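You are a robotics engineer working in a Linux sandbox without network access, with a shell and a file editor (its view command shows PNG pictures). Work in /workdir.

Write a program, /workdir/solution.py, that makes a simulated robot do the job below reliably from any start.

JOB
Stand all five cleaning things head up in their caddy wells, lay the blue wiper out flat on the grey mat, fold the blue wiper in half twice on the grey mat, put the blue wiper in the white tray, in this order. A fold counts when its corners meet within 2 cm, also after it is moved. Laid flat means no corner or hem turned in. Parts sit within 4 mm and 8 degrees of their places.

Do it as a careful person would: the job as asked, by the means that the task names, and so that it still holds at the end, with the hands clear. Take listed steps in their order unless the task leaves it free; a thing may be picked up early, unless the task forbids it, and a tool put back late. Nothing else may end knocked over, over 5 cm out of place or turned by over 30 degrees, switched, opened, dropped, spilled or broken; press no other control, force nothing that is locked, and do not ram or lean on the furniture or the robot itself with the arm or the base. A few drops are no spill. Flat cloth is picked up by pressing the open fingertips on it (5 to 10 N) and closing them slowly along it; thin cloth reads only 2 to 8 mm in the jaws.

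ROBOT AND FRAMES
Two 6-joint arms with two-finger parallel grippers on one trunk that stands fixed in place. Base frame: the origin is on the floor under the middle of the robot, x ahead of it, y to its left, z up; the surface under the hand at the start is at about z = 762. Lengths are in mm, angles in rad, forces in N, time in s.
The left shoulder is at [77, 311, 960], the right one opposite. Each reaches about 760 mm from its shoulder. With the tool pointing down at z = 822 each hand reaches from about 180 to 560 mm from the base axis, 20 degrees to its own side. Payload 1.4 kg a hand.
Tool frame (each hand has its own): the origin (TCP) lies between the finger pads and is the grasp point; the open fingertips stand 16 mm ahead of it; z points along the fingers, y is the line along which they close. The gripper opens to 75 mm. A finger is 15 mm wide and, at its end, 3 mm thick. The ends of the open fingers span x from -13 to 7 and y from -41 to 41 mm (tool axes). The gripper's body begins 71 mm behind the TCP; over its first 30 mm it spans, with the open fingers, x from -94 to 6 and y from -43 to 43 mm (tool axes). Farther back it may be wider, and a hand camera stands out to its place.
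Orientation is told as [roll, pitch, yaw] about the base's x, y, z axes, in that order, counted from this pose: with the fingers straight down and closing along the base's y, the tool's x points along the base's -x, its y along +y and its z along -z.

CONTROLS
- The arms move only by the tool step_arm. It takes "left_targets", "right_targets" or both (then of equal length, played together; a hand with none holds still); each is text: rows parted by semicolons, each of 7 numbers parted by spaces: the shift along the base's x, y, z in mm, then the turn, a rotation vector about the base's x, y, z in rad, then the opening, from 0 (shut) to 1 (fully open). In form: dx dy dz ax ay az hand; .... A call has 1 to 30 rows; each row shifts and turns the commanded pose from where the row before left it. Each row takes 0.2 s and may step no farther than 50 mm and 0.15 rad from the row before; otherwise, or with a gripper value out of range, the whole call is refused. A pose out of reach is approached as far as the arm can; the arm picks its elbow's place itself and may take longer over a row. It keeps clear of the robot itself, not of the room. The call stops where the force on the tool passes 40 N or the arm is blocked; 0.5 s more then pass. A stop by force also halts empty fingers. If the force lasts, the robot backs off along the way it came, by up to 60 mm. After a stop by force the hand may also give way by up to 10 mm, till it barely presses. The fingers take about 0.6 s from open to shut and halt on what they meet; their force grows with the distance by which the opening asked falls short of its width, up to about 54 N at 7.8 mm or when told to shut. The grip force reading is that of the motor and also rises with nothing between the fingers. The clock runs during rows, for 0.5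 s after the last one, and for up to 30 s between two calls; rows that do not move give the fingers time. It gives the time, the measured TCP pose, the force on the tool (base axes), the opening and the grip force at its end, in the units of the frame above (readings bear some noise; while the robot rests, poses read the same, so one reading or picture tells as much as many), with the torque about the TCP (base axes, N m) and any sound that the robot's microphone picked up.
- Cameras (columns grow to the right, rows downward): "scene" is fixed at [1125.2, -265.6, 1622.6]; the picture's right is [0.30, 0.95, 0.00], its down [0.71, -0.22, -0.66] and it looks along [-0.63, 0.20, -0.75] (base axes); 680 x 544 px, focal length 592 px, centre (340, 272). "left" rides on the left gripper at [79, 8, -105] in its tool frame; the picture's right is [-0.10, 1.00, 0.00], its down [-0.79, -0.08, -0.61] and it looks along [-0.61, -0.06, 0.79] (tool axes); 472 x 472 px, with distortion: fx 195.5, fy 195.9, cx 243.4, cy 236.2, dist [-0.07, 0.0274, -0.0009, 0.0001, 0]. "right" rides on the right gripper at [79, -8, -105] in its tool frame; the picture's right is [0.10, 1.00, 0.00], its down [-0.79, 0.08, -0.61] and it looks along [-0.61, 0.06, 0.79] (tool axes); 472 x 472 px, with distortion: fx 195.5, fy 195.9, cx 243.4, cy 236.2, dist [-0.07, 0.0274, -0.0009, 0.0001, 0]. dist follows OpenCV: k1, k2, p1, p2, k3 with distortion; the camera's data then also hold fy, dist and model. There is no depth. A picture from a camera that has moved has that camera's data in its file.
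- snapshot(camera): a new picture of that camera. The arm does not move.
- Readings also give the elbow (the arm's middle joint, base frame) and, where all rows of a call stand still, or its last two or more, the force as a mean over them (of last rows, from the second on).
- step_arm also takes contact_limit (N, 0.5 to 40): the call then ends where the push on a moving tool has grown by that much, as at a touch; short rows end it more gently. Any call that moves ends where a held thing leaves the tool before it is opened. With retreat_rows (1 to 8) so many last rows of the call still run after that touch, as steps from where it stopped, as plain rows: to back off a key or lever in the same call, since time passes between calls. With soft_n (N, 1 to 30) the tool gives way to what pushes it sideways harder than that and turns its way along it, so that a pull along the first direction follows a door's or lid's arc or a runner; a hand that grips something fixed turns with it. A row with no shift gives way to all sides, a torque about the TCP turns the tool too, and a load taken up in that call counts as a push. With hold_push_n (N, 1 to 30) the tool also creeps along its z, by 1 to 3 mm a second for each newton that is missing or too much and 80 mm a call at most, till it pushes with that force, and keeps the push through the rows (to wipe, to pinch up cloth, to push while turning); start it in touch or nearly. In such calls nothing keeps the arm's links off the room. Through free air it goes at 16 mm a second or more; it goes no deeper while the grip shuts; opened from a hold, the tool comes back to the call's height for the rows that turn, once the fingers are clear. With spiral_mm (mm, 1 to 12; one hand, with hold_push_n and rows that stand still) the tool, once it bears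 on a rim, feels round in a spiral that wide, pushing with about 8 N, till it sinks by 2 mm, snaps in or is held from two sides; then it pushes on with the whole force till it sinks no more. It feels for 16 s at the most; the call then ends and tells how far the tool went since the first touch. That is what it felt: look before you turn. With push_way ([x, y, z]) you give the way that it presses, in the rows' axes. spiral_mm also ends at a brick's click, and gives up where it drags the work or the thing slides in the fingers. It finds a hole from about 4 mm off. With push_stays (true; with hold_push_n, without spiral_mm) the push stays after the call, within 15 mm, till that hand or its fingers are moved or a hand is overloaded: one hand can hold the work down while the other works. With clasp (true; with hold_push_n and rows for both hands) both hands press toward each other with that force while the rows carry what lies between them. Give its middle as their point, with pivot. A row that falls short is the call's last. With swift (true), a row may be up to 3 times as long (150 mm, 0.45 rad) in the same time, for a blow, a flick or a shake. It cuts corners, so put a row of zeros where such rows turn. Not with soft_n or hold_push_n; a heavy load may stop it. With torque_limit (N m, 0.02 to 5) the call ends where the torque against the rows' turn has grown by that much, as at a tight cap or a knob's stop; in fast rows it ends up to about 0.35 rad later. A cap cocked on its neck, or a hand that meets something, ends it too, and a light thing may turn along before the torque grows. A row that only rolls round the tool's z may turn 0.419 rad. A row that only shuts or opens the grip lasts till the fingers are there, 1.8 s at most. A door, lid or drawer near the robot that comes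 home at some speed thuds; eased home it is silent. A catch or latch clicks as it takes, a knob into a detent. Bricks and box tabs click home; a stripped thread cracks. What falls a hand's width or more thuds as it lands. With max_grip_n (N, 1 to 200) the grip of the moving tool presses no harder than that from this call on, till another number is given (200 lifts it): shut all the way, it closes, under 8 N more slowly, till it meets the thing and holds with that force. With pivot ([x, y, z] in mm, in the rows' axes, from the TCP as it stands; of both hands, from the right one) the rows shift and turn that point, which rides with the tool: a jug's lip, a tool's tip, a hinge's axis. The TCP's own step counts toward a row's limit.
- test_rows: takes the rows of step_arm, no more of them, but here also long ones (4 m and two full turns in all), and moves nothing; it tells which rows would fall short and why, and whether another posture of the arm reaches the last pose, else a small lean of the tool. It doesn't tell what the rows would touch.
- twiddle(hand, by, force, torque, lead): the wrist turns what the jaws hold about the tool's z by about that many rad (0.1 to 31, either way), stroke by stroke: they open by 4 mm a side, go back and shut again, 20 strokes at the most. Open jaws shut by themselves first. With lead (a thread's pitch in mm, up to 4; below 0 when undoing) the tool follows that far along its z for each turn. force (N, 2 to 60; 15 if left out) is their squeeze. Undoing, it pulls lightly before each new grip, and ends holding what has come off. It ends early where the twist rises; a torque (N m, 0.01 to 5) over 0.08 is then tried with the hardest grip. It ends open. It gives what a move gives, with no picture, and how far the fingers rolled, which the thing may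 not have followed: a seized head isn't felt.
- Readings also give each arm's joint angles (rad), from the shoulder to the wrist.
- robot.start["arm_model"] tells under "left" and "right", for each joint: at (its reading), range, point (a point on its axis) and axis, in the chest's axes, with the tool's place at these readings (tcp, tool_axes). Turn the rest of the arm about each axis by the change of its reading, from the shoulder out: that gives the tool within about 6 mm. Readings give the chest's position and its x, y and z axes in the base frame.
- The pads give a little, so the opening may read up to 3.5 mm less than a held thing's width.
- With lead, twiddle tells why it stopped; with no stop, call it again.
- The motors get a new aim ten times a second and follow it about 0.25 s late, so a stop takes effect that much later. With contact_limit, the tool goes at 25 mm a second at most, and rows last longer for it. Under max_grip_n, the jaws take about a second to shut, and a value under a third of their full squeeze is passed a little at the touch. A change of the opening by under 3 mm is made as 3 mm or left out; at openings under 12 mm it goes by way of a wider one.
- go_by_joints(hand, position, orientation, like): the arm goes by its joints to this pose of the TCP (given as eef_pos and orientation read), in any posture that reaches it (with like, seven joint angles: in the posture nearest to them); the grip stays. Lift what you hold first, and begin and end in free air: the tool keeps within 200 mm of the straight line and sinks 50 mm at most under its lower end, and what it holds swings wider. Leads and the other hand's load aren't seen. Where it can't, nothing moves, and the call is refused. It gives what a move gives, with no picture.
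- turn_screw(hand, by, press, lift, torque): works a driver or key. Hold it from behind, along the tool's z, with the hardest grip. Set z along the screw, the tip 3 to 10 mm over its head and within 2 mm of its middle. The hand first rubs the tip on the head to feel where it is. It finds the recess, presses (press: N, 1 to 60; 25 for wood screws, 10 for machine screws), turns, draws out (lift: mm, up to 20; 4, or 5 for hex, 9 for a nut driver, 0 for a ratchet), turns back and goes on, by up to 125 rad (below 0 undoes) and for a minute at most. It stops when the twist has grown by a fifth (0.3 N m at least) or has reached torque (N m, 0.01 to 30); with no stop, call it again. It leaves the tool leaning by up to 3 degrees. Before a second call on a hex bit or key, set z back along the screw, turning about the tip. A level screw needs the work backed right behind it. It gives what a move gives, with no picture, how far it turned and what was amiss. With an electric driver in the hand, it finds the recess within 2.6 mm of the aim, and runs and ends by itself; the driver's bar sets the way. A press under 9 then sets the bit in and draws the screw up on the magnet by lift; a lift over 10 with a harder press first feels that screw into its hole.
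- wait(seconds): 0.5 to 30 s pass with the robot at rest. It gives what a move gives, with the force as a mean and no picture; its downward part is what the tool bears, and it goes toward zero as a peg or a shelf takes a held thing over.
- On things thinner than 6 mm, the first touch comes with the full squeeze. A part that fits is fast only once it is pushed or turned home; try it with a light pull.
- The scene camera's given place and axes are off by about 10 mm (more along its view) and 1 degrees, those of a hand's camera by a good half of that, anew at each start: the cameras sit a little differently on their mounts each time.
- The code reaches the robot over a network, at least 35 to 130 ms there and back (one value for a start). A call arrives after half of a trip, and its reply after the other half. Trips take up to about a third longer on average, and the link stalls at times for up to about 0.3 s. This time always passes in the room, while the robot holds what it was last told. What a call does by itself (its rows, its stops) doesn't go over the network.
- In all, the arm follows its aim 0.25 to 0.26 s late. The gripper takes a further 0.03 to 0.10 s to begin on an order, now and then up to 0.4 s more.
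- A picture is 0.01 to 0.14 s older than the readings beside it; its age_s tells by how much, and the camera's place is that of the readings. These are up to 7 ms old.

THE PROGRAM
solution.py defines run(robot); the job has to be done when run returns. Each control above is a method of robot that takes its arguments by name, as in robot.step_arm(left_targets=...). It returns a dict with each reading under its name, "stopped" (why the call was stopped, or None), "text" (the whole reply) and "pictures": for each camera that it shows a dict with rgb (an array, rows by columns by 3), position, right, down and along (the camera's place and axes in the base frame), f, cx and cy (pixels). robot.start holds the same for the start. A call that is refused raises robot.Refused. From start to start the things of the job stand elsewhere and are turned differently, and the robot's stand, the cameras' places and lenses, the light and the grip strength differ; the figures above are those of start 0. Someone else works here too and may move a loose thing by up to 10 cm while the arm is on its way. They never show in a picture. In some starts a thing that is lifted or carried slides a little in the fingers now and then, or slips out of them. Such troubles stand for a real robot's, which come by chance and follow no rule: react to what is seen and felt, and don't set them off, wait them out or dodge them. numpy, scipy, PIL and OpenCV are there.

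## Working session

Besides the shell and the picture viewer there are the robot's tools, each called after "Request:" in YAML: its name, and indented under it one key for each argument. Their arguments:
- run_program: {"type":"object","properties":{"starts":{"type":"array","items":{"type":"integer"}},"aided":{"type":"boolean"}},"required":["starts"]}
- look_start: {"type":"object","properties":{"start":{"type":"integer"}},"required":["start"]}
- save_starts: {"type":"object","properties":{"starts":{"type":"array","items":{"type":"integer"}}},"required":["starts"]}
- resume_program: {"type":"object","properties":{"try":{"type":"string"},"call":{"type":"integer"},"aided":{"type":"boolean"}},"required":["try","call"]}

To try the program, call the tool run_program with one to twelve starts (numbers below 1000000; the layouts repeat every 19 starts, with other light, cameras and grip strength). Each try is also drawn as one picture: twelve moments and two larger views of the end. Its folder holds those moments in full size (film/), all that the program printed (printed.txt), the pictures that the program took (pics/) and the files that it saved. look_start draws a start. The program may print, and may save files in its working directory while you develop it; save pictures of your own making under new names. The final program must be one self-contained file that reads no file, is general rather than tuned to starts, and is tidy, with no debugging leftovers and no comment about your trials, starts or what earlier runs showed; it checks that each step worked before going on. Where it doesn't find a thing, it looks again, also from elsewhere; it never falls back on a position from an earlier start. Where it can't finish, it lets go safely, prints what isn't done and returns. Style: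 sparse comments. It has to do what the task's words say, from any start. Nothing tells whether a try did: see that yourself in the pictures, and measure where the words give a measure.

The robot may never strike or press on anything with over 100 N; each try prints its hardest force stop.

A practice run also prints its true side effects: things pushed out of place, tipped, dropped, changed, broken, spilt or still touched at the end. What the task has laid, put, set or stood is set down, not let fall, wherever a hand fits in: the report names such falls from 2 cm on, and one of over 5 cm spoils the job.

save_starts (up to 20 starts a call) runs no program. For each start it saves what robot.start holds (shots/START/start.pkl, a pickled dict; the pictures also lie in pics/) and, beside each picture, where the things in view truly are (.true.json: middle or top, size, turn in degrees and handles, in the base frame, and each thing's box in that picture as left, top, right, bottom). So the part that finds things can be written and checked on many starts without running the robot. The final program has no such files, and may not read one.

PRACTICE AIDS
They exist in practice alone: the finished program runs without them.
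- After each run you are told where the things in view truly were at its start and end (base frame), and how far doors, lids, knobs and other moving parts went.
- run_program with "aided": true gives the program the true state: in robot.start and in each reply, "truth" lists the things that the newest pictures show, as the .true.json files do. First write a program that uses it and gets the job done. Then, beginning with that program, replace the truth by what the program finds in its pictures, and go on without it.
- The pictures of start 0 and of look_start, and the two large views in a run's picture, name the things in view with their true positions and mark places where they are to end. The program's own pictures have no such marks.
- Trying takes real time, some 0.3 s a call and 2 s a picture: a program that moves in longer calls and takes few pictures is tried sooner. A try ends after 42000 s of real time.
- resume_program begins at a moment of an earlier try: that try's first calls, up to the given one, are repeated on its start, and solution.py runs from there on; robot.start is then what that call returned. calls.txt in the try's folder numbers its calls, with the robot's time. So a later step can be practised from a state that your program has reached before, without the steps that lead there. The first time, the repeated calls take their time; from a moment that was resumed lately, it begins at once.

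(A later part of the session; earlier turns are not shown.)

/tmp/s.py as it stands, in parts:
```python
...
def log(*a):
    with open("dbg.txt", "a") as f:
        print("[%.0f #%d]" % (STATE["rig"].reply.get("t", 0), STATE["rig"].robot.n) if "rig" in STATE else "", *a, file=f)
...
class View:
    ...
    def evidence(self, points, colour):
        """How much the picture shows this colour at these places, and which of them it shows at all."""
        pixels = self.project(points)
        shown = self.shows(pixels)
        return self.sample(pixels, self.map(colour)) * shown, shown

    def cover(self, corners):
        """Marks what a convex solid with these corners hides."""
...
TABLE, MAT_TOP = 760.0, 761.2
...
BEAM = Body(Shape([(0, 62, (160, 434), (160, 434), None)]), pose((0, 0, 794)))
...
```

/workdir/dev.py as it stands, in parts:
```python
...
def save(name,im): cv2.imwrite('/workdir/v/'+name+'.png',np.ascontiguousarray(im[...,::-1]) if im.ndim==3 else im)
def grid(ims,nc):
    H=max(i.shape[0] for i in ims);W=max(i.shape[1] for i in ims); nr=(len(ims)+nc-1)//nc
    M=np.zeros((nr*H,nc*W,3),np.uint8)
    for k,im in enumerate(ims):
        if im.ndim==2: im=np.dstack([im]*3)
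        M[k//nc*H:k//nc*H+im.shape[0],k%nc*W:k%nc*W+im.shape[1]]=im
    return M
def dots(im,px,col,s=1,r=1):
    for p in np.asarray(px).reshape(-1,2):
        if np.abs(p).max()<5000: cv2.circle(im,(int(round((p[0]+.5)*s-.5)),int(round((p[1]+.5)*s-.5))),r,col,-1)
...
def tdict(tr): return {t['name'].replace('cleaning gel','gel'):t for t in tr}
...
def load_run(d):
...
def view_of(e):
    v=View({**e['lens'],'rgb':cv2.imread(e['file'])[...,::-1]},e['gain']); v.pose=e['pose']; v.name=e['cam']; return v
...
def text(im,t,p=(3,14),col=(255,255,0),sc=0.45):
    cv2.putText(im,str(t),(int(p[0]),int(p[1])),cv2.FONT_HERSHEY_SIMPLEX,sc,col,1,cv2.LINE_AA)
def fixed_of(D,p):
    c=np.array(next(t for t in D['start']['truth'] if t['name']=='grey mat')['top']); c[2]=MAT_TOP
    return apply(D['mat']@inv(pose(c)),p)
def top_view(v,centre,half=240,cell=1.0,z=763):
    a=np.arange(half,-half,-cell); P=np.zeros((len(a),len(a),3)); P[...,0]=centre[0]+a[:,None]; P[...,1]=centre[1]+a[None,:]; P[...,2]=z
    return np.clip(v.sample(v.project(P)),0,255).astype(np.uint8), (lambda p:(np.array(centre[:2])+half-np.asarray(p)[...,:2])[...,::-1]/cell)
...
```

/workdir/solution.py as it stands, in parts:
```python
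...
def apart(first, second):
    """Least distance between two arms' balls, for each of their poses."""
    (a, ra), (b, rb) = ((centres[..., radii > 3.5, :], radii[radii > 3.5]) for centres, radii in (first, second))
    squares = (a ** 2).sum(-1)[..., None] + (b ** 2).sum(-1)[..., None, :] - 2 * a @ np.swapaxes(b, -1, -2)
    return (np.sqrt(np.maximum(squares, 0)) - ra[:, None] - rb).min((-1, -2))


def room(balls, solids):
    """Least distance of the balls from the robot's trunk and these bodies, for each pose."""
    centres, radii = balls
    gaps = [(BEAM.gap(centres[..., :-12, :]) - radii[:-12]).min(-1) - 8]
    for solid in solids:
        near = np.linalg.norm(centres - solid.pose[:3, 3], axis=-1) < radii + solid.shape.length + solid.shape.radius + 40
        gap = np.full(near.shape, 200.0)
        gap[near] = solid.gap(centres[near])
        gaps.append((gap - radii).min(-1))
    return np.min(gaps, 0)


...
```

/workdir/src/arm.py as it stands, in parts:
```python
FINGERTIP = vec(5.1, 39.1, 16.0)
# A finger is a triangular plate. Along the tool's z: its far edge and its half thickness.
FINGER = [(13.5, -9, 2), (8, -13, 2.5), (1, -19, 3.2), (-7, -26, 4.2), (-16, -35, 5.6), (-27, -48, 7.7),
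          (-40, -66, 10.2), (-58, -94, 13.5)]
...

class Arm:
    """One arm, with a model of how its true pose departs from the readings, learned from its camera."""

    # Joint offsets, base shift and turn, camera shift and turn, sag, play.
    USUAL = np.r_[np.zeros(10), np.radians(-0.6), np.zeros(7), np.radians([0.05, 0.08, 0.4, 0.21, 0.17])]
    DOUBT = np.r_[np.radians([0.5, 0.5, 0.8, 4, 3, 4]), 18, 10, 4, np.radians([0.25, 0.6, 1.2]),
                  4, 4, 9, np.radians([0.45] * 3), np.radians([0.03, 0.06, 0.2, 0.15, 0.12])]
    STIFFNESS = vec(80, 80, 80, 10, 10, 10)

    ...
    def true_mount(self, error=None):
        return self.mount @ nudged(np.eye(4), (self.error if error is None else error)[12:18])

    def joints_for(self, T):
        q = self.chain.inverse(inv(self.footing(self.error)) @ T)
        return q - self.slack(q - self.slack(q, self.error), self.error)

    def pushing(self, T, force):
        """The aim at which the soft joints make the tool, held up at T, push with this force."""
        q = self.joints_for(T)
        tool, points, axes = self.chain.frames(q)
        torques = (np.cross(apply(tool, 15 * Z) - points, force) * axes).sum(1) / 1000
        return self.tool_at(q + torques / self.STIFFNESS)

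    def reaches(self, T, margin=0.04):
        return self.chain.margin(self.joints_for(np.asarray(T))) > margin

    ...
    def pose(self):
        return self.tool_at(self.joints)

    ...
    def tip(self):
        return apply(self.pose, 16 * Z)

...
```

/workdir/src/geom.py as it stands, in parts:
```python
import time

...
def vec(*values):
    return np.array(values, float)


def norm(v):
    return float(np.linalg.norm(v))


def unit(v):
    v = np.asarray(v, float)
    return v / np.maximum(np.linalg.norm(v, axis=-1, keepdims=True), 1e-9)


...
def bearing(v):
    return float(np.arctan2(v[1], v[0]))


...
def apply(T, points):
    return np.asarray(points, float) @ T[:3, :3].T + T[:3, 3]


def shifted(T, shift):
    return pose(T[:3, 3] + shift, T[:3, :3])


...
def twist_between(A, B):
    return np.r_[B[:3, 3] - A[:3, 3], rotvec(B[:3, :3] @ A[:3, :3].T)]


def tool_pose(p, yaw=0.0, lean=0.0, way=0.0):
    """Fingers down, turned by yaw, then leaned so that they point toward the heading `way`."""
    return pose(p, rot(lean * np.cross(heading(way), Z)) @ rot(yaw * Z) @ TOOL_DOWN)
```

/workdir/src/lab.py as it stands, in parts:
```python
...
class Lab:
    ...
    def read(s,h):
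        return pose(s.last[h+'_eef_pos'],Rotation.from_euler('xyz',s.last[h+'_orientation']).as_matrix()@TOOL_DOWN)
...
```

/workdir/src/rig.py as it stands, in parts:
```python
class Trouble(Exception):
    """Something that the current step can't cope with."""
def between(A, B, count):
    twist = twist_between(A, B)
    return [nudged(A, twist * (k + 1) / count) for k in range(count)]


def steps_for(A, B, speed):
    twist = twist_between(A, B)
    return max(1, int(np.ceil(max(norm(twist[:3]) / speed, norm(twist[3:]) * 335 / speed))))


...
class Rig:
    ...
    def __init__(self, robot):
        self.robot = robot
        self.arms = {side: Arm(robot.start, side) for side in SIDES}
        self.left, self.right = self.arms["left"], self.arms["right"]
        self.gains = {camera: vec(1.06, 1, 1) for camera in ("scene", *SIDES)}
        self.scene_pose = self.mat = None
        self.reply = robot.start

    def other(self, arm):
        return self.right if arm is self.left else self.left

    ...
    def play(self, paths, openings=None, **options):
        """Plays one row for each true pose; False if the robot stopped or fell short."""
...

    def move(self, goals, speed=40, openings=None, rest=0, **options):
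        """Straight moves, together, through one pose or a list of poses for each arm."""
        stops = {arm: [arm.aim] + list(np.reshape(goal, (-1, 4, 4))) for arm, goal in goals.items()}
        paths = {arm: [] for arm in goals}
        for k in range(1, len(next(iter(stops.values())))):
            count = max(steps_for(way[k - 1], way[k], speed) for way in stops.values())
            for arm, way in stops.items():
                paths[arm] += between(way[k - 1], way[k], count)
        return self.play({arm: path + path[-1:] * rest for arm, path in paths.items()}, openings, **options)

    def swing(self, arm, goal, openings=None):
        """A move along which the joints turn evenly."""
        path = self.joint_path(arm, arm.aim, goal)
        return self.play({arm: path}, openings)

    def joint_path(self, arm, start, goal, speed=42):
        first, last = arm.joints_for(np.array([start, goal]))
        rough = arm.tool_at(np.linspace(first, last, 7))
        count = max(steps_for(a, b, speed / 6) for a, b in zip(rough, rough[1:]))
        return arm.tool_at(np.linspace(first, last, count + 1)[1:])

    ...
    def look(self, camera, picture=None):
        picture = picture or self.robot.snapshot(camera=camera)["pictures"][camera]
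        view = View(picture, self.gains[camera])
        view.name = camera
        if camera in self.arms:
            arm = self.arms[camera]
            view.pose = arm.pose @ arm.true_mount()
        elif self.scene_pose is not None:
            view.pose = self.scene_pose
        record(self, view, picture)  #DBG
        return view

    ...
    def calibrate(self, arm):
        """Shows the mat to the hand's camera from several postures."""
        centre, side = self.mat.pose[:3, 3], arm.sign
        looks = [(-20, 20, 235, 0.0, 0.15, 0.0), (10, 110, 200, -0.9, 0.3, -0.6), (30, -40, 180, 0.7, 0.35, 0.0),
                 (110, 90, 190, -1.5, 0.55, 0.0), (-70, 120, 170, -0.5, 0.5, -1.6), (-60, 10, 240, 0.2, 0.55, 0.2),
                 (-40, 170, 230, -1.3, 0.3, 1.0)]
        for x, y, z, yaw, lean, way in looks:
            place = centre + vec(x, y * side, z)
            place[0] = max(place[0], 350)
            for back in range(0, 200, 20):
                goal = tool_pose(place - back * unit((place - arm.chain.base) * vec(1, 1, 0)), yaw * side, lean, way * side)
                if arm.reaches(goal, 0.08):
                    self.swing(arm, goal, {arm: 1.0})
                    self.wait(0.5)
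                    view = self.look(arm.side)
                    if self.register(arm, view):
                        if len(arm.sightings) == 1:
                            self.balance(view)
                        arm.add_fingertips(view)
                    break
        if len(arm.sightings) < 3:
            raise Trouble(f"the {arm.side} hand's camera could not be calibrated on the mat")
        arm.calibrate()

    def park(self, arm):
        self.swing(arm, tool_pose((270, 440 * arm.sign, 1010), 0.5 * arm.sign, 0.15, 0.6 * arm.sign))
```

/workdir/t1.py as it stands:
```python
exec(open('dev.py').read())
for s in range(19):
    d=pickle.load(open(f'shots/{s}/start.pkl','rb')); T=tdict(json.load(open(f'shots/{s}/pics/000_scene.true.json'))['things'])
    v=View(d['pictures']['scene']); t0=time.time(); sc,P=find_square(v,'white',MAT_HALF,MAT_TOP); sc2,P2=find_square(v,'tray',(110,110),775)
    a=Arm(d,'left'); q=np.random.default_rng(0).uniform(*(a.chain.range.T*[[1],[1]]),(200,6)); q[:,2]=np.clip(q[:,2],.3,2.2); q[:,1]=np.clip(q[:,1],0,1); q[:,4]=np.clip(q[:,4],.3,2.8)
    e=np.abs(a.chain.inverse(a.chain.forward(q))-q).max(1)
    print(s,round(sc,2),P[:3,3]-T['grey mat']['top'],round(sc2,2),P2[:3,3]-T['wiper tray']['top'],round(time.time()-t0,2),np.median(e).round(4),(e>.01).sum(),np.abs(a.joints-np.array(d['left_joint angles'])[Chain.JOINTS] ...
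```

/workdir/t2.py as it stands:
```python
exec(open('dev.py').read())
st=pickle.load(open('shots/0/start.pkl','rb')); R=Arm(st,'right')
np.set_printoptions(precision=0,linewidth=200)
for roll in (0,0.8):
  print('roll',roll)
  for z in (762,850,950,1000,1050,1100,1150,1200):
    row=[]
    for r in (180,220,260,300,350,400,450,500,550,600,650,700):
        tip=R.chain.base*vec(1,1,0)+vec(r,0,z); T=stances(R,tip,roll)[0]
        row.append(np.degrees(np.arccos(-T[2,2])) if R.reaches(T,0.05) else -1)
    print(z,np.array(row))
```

View /workdir/v/a.png

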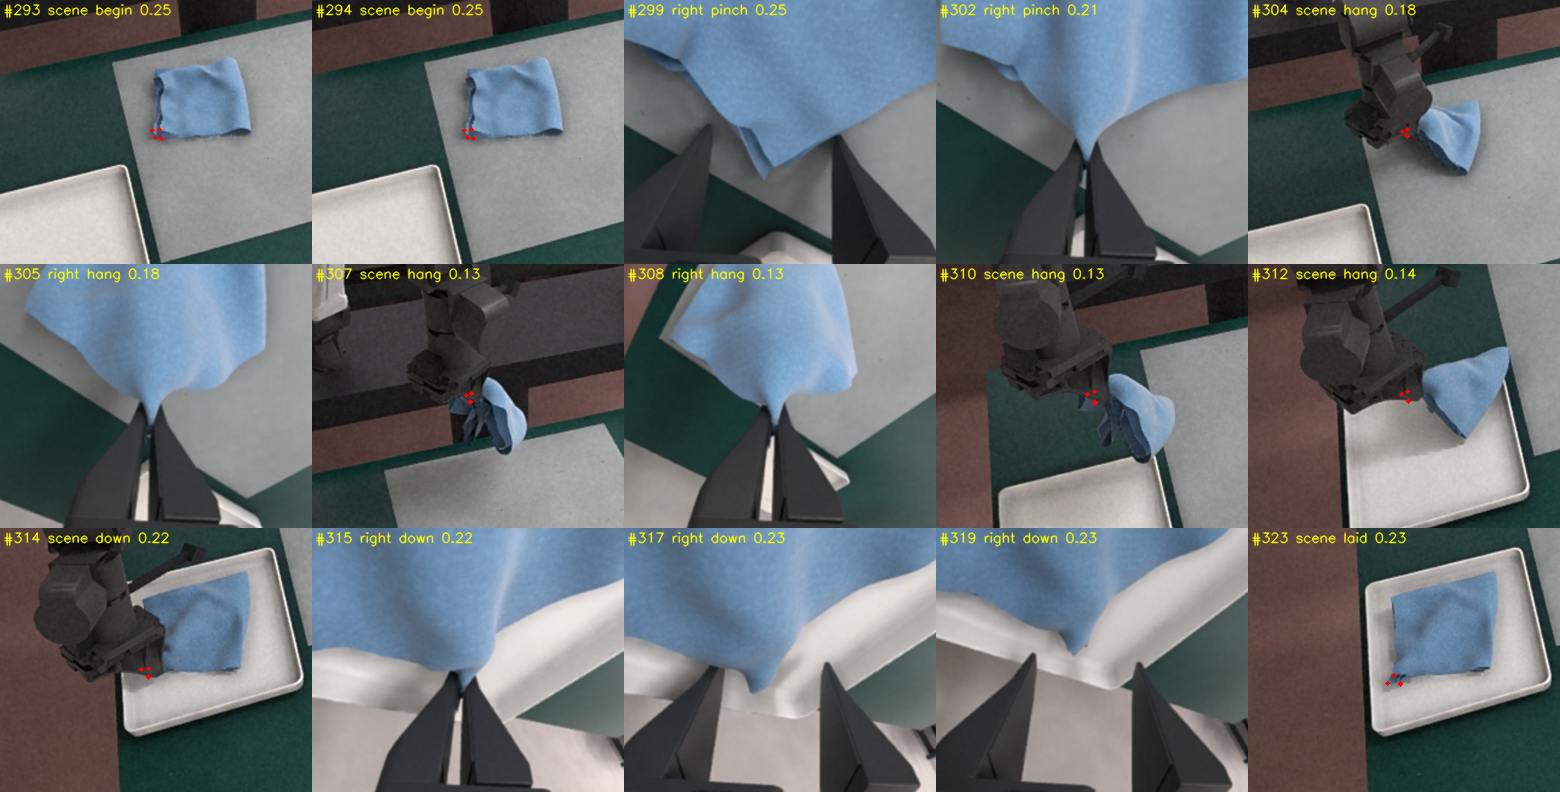

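```bash
cd /workdir
mkdir -p old; mv an*.py t1.py t2.py exp_c[1-4].py exp_cal*.py exp_close.py exp_[fghikprt]*.py exp_cl.py old/ 2>/dev/null; cp -r src old/src_a
cat > src/space.py <<'E'
def apart(first, second):
    """Least distance between two arms' balls, for each of their poses."""
    (a, ra), (b, rb) = ((centres[..., radii > 3.5, :], radii[radii > 3.5]) for centres, radii in (first, second))
    squares = (a ** 2).sum(-1)[..., None] + (b ** 2).sum(-1)[..., None, :] - 2 * a @ np.swapaxes(b, -1, -2)
    return (np.sqrt(np.maximum(squares, 0)) - ra[:, None] - rb).min((-1, -2))


def room(balls, solids):
    """Least distance of the balls from the robot's trunk and these bodies, for each pose."""
    centres, radii = balls
    gaps = [(BEAM.gap(centres[..., :-12, :]) - radii[:-12]).min(-1) - 8]
    for solid in solids:
        near = np.linalg.norm(centres - solid.pose[:3, 3], axis=-1) < radii + solid.shape.length + solid.shape.radius + 40
        gap = np.full(near.shape, 200.0)
        gap[near] = solid.gap(centres[near])
        gaps.append((gap - radii).min(-1))
    return np.min(gaps, 0)


def level(v):
    return np.asarray(v) * vec(1, 1, 0)


def tip_of(T):
    return T[..., :3, :3] @ TIP + T[..., :3, 3]


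def at_tip(tip, R):
    """Tool poses of orientation R that have the fingertips at this point."""
    place = tip - R[..., :3, :3] @ TIP
    T = np.zeros(place.shape[:-1] + (4, 4))
    T[..., :3, :3], T[..., :3, 3], T[..., 3, 3] = R[..., :3, :3], place, 1
    return T


def leaned(arm, path, axis=None):
    """The poses, leaned about the fingertips (outward, or about an axis) no more than the arm's reach asks."""
    path = np.reshape(path, (-1, 4, 4))
    tips = tip_of(path)
    axes = np.cross(unit(level(tips - arm.chain.base)), Z) if axis is None else np.tile(axis, (len(path), 1))

    def by(leans):
        turned = Rotation.from_rotvec((axes * leans[..., None]).reshape(-1, 3)).as_matrix()
        return at_tip(tips, turned.reshape(leans.shape + (3, 3)) @ path[:, :3, :3])

    leans = np.arange(0, 1.5, 0.05)
    margins = arm.chain.margin(arm.joints_for(by(np.tile(leans[:, None], len(path)))))
    least = leans[(np.minimum(margins, 0.1) - leans[:, None] * 1e-3).argmax(0)]
    if len(path) > 2:
        least[:-1] = ndimage.uniform_filter1d(ndimage.maximum_filter1d(least, 3), 3)[:-1]
    return by(least)
E
python3 - <<'E'
import re
s=open('/workdir/src/arm.py').read()
s=s.replace('FINGERTIP = vec(5.1, 39.1, 16.0)\n','FINGERTIP, TIP = vec(5.1, 39.1, 16.0), vec(2, 0, 15)\n')
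s=s.replace('apply(tool, 15 * Z)','apply(tool, TIP)').replace('return apply(self.pose, 16 * Z)','return apply(self.pose, TIP)')
s=s.replace('''class Arm:''','''def finger_corners(gap, way):
    """Corners of a solid a little larger than one finger, in the tool frame."""
    sections = [(17.5, -6, 2)] + FINGER
    return np.array([(x, way * (gap / 2 + y), z) for z, edge, r in sections for x in (edge - 1, 9) for y in (-2, 2 * r + 2)])


class Arm:''')
open('/workdir/src/arm.py','w').write(s)
s=open('/workdir/src/rig.py').read()
s=s.replace('''        self.scene_pose = self.mat = None
''','''        self.scene_pose = self.mat = None
        self.solids = {}
''')
old=s[s.index('    def move(self'):s.index('    def joint_path')]
new='''    def plan(self, goals, speed=40, starts=None):
        """Straight moves, together, through one pose or a list of poses for each arm."""
        stops = {arm: [starts[arm] if starts else arm.aim, *np.reshape(goal, (-1, 4, 4))] for arm, goal in goals.items()}
        paths = {arm: [] for arm in goals}
        for k in range(1, len(next(iter(stops.values())))):
            count = max(steps_for(way[k - 1], way[k], speed) for way in stops.values())
            for arm, way in stops.items():
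                paths[arm] += between(way[k - 1], way[k], count)
        return paths

    def move(self, goals, speed=40, openings=None, **options):
        return self.play(self.plan(goals, speed), openings, **options)

    def clearance(self, paths, gap=None, skip=()):
        """For each row, the least distance of the moving arms from the things, the trunk and each other."""
        solids = [body for name, body in self.solids.items() if name not in skip]
        balls = {arm: arm.balls(paths[arm], gap) if arm in paths else arm.balls([arm.aim]) for arm in self.arms.values()}
        return np.min([apart(*balls.values()) - 10] + [room(balls[arm], solids) for arm in paths], 0)

    def allows(self, paths, margin=6, **options):
        return all(arm.reaches(path, 0.02).all() for arm, path in paths.items()) and self.clearance(paths, **options).min() > margin

    def travel(self, arm, goal, opening=None):
        """Swings the arm to a pose, over or round what is in the way."""
        start, gap = arm.aim, max(arm.gap, 75 * (opening or 0))
        margin = min(25, self.clearance({arm: [start, goal]}, gap).min() - 3)
        lowest = lambda path: np.min((lambda centres, radii: centres[..., 2] - radii)(*arm.balls(path, gap)), -1)
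        floor = min(TABLE + 80, lowest([start, goal]).min() - 3)
        raised = lambda T, z: leaned(arm, shifted(T, max(0, z - T[2, 3]) * Z))[0]
        for detour in ([], [self.rest_pose(arm)], [tool_pose((300, 220 * arm.sign, 1000), 0, 0.2)]):
            for z in (0, 860, 920, 980, 1040):
                stops = [start, raised(start, z), *detour, raised(goal, z), goal] if z else [start, *detour, goal]
                path = np.concatenate([self.joint_path(arm, a, b) for a, b in zip(stops, stops[1:])])
                if self.allows({arm: path}, margin, gap=gap) and lowest(path).min() > floor:
                    if self.play({arm: path}, None if opening is None else {arm: opening}):
                        return
                    raise Trouble(f"the {arm.side} arm was stopped on its way")
        raise Trouble(f"there is no free way for the {arm.side} arm")

    def settle(self, goals, within=1.2, tries=3):
        """Aims beyond the goals by what the joints' friction holds the tools back."""
        for _ in range(tries):
            misses = {arm: level(tip_of(goal) - arm.tip) for arm, goal in goals.items()}
            aims = {arm: [shifted(arm.aim, miss)] for arm, miss in misses.items() if within < norm(miss) < 15}
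            if not aims:
                break
            self.play(aims)

'''
s=s.replace(old,new)
s=s.replace('''        if camera in self.arms:
            arm = self.arms[camera]
            view.pose = arm.pose @ arm.true_mount()
''','''        if camera in self.arms:
            arm = self.arms[camera]
            view.pose = arm.pose @ arm.true_mount()
            for way in (-1, 1):
                view.cover(apply(arm.pose, finger_corners(arm.gap, way)))
''')
s=s.replace('self.swing(arm, goal, {arm: 1.0})','self.play({arm: self.joint_path(arm, arm.aim, goal)}, {arm: 1.0})')
old=s[s.index('    def park(self'):]
new='''    def rest_pose(self, arm):
        return tool_pose((270, 440 * arm.sign, 1010), 0.5 * arm.sign, 0.15, 0.6 * arm.sign)

    def park(self, *arms):
        for arm in arms or sorted(self.arms.values(), key=lambda arm: arm.tip[0]):
            if norm(twist_between(arm.aim, self.rest_pose(arm))) > 5:
                self.travel(arm, self.rest_pose(arm))
'''
s=s.replace(old,new)
open('/workdir/src/rig.py','w').write(s)
E
cat > src/sheet.py <<'E'
def crossing(first, second):
    """Where two level lines, each a point and a direction, meet."""
    (p, u), (q, v) = first, second
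    sine = np.cross(u, v)[2]
    return p + u * np.cross(q - p, v)[2] / (sine if abs(sine) > 1e-3 else 1e-3)


def line_through(points):
    ux, uy, x, y = cv2.fitLine(np.float32(points[:, :2]), cv2.DIST_HUBER, 2.0, 0.01, 0.01).ravel()
    return vec(x, y, MAT_TOP), vec(ux, uy, 0)


Corner = namedtuple("Corner", "index point inward angle")


class Sheet:
    """The wiper's outline as seen from above, pieced together from pictures."""

    CELL = 2.0
    GRID = np.stack(np.meshgrid(np.arange(140, 900, CELL), np.arange(-720, 520, CELL), [MAT_TOP], indexing="ij"), -1)[:, :, 0]

    def __init__(self, view, solids=(), z=MAT_TOP):
        self.z = z
        self.blue = view.evidence(self.GRID + (z + 1.5 - MAT_TOP) * Z, "wiper")[0]
        for solid in solids:
            self.blue[solid.gap(self.GRID + 5 * Z) < 5] = 0
        self.trace()

    def refine(self, view, centre, radius=90):
        """Takes a part of the outline from a closer picture."""
        near = np.linalg.norm((self.GRID - centre)[..., :2], axis=-1) < radius
        blue, shown = view.evidence(self.GRID[near] + (self.z + 1.5 - MAT_TOP) * Z, "wiper")
        self.blue[near] = np.where(shown, blue, self.blue[near])
        self.trace()

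    def trace(self):
        mask = cv2.morphologyEx(np.uint8(self.blue > 0.55), cv2.MORPH_OPEN, np.ones((2, 2), np.uint8), anchor=(0, 0))
        mask = np.roll(mask, (1, 1), (0, 1))
        contour = max(cv2.findContours(mask, cv2.RETR_EXTERNAL, cv2.CHAIN_APPROX_NONE)[0], key=cv2.contourArea, default=None)
        if contour is None or cv2.contourArea(contour) * self.CELL ** 2 < 4000:
            raise Trouble("the blue wiper isn't in sight")
        ring = ndimage.gaussian_filter1d(self.GRID[contour[:, 0, 1], contour[:, 0, 0]], 1.0, axis=0, mode="wrap")
        twice = np.cross(ring, np.roll(ring, -1, 0))[:, 2].sum()
        ring = np.concatenate([ring, ring[:1]])[::1 if twice > 0 else -1]
        run = np.r_[0, np.cumsum(np.linalg.norm(np.diff(ring, axis=0), axis=1))]
        self.ring = np.stack([np.interp(np.arange(0, run[-1], self.CELL), run, ring[:, k]) for k in range(3)], 1)
        self.area = abs(twice) / 2 + run[-1] * self.CELL / 2
        self.box = np.c_[cv2.boxPoints(cv2.minAreaRect(np.float32(self.ring[:, :2]))), np.full(4, MAT_TOP)]
        self.middle = self.box.mean(0)
        self.corners = self.find_corners()

    def stretch(self, first, last):
        return self.ring[np.arange(first, first + (last - first) % len(self.ring) + 1) % len(self.ring)]

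    def find_corners(self):
        before, after = (unit(np.roll(self.ring, k, 0) - self.ring) for k in (12, -12))
        angles = np.arctan2(np.cross(after, before)[:, 2], (after * before).sum(1)) % (2 * np.pi)
        corners = []
        for k in np.flatnonzero((angles == ndimage.minimum_filter1d(angles, 21, mode="wrap")) & (angles < 2.5)):
            point = crossing(line_through(self.stretch(k - 14, k - 3)), line_through(self.stretch(k + 3, k + 14)))
            corners.append(Corner(k, point if norm(point - self.ring[k]) < 7 else self.ring[k], unit(before[k] + after[k]), angles[k]))
        return corners

    def corner_near(self, point):
        return min(self.corners, key=lambda corner: norm(corner.point - point) + 15 * corner.angle)

    def edge_point(self, point, out):
        """The outermost place of the outline on a line through the point."""
        aside = np.abs(np.cross(self.ring - point, out)[:, 2])
        reach = ((self.ring - point) @ out)[aside < max(6, aside.min() + 1)]
        return point + out * np.median(reach[reach > reach.max() - 8])

    def quad(self):
        """The four corners, counter-clockwise, at which the outline's sides would meet."""
        corners = self.box[np.argsort([bearing(corner - self.middle) for corner in self.box])]
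        for reach in (40, 20):
            lines = []
            for a, b in zip(corners, np.roll(corners, -1, 0)):
                along, across = (self.ring - a) @ (b - a) / norm(b - a) ** 2, np.cross(self.ring - a, unit(b - a))[:, 2]
                side = self.ring[(np.abs(along - 0.5) < 0.42) & (np.abs(across) < reach)]
                lines.append(line_through(side) if len(side) > 20 else (a, unit(b - a)))
            corners = np.array([crossing(lines[k - 1], lines[k]) for k in range(4)])
        return corners

    def misfit(self, length, width):
        """By how many mm the outline departs from a rectangle of this size: in its sides' lengths, and in shape."""
        corners = self.quad()
        ends = np.roll(corners, -1, 0)
        sides = np.linalg.norm(ends - corners, axis=1)
        size = min(np.abs(sides - np.tile(pair, 2)).max() for pair in ((length, width), (width, length)))
        stray = np.abs([np.cross(self.ring - a, unit(b - a))[:, 2] for a, b in zip(corners, ends)]).min(0).max()
        blunt = np.linalg.norm(self.ring[:, None] - corners, axis=2).min(0).max()
        return float(size), float(max(stray, blunt - 3))
E
sed -i 's/^import time$/from collections import namedtuple/' src/geom.py
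echo "geom debug kin cam shape models arm space rig sheet" > parts.txt
cat > an1.py <<'E'
exec(open('dev.py').read())
import time
ims=[]
for run in ('015_start0','016_start0','017_start0','018_start0','020_start0','029_start0','034_start0'):
    if not os.path.exists('runs/'+run+'/log.pkl'): continue
    D=load_run('runs/'+run)
    for e in D['log']:
        if e['cam']=='scene' and e['tag'] in('laid','begin'):
            v=view_of(e); t0=time.time(); S=Sheet(v); dt=time.time()-t0
            im,f=top_view(v,S.middle,half=220,cell=1.5); im=np.ascontiguousarray(im)
            lines(im,f(S.ring),(255,255,0),closed=True); q=S.quad(); lines(im,f(q),(0,255,0),closed=True)
            for c in S.corners: dots(im,f(c.point),(255,0,255),r=3); text(im,int(np.degrees(c.angle)),f(c.point))
            t=tdict(e['truth'])['blue wiper']; own=fixed_of(D,np.array(t['own_corners'])); dots(im,f(own),(255,0,0),r=2)
            text(im,f"{run[:3]} {t['lies_open']} {S.area/290**2:.2f} {np.round(S.misfit(290,290))} {dt:.2f}"); ims.append(im)
            print(run,np.linalg.norm(q-np.roll(q,1,0),axis=1),np.linalg.norm(own-np.roll(own,1,0),axis=1))
save('a',grid(ims,5))
E
rm -f v/a.png; python3 an1.py
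```

```text
015_start0 [219.83 238.06 225.82 236.7 ] [230.97 144.41 208.53 244.93]
016_start0 [219.83 238.06 225.82 236.7 ] [230.97 144.41 208.53 244.93]
016_start0 [283.19 244.72 291.19 228.9 ] [285.14 194.62 270.48 176.11]
017_start0 [283.05 245.41 291.44 228.08] [285.14 194.62 270.48 176.11]
017_start0 [288.37 258.71 287.01 246.89] [232.01 224.73 282.08 202.71]
018_start0 [287.84 259.9  287.61 247.19] [232.01 224.73 282.08 202.71]
018_start0 [292.82 293.52 287.18 294.  ] [279.92 287.63 273.87 285.67]
020_start0 [293.25 293.36 286.8  294.15] [279.92 287.63 273.87 285.67]
020_start0 [298.69 152.81 298.13 147.45] [292.34  28.76 279.55   8.31]
029_start0 [298.65 152.57 298.9  147.69] [292.34  28.76 279.55   8.31]
029_start0 [138.87 146.63 146.36 156.  ] [26.25 19.1  16.31  7.35]
034_start0 [138.06 142.27 148.09 160.47] [16.4  11.75 18.6  11.45]
034_start0 [138.17 141.52 147.87 160.94] [16.4  11.75 18.6  11.45]
034_start0 [147.07 126.85 117.72 151.62] [15.78  1.41 15.68 12.69]
```

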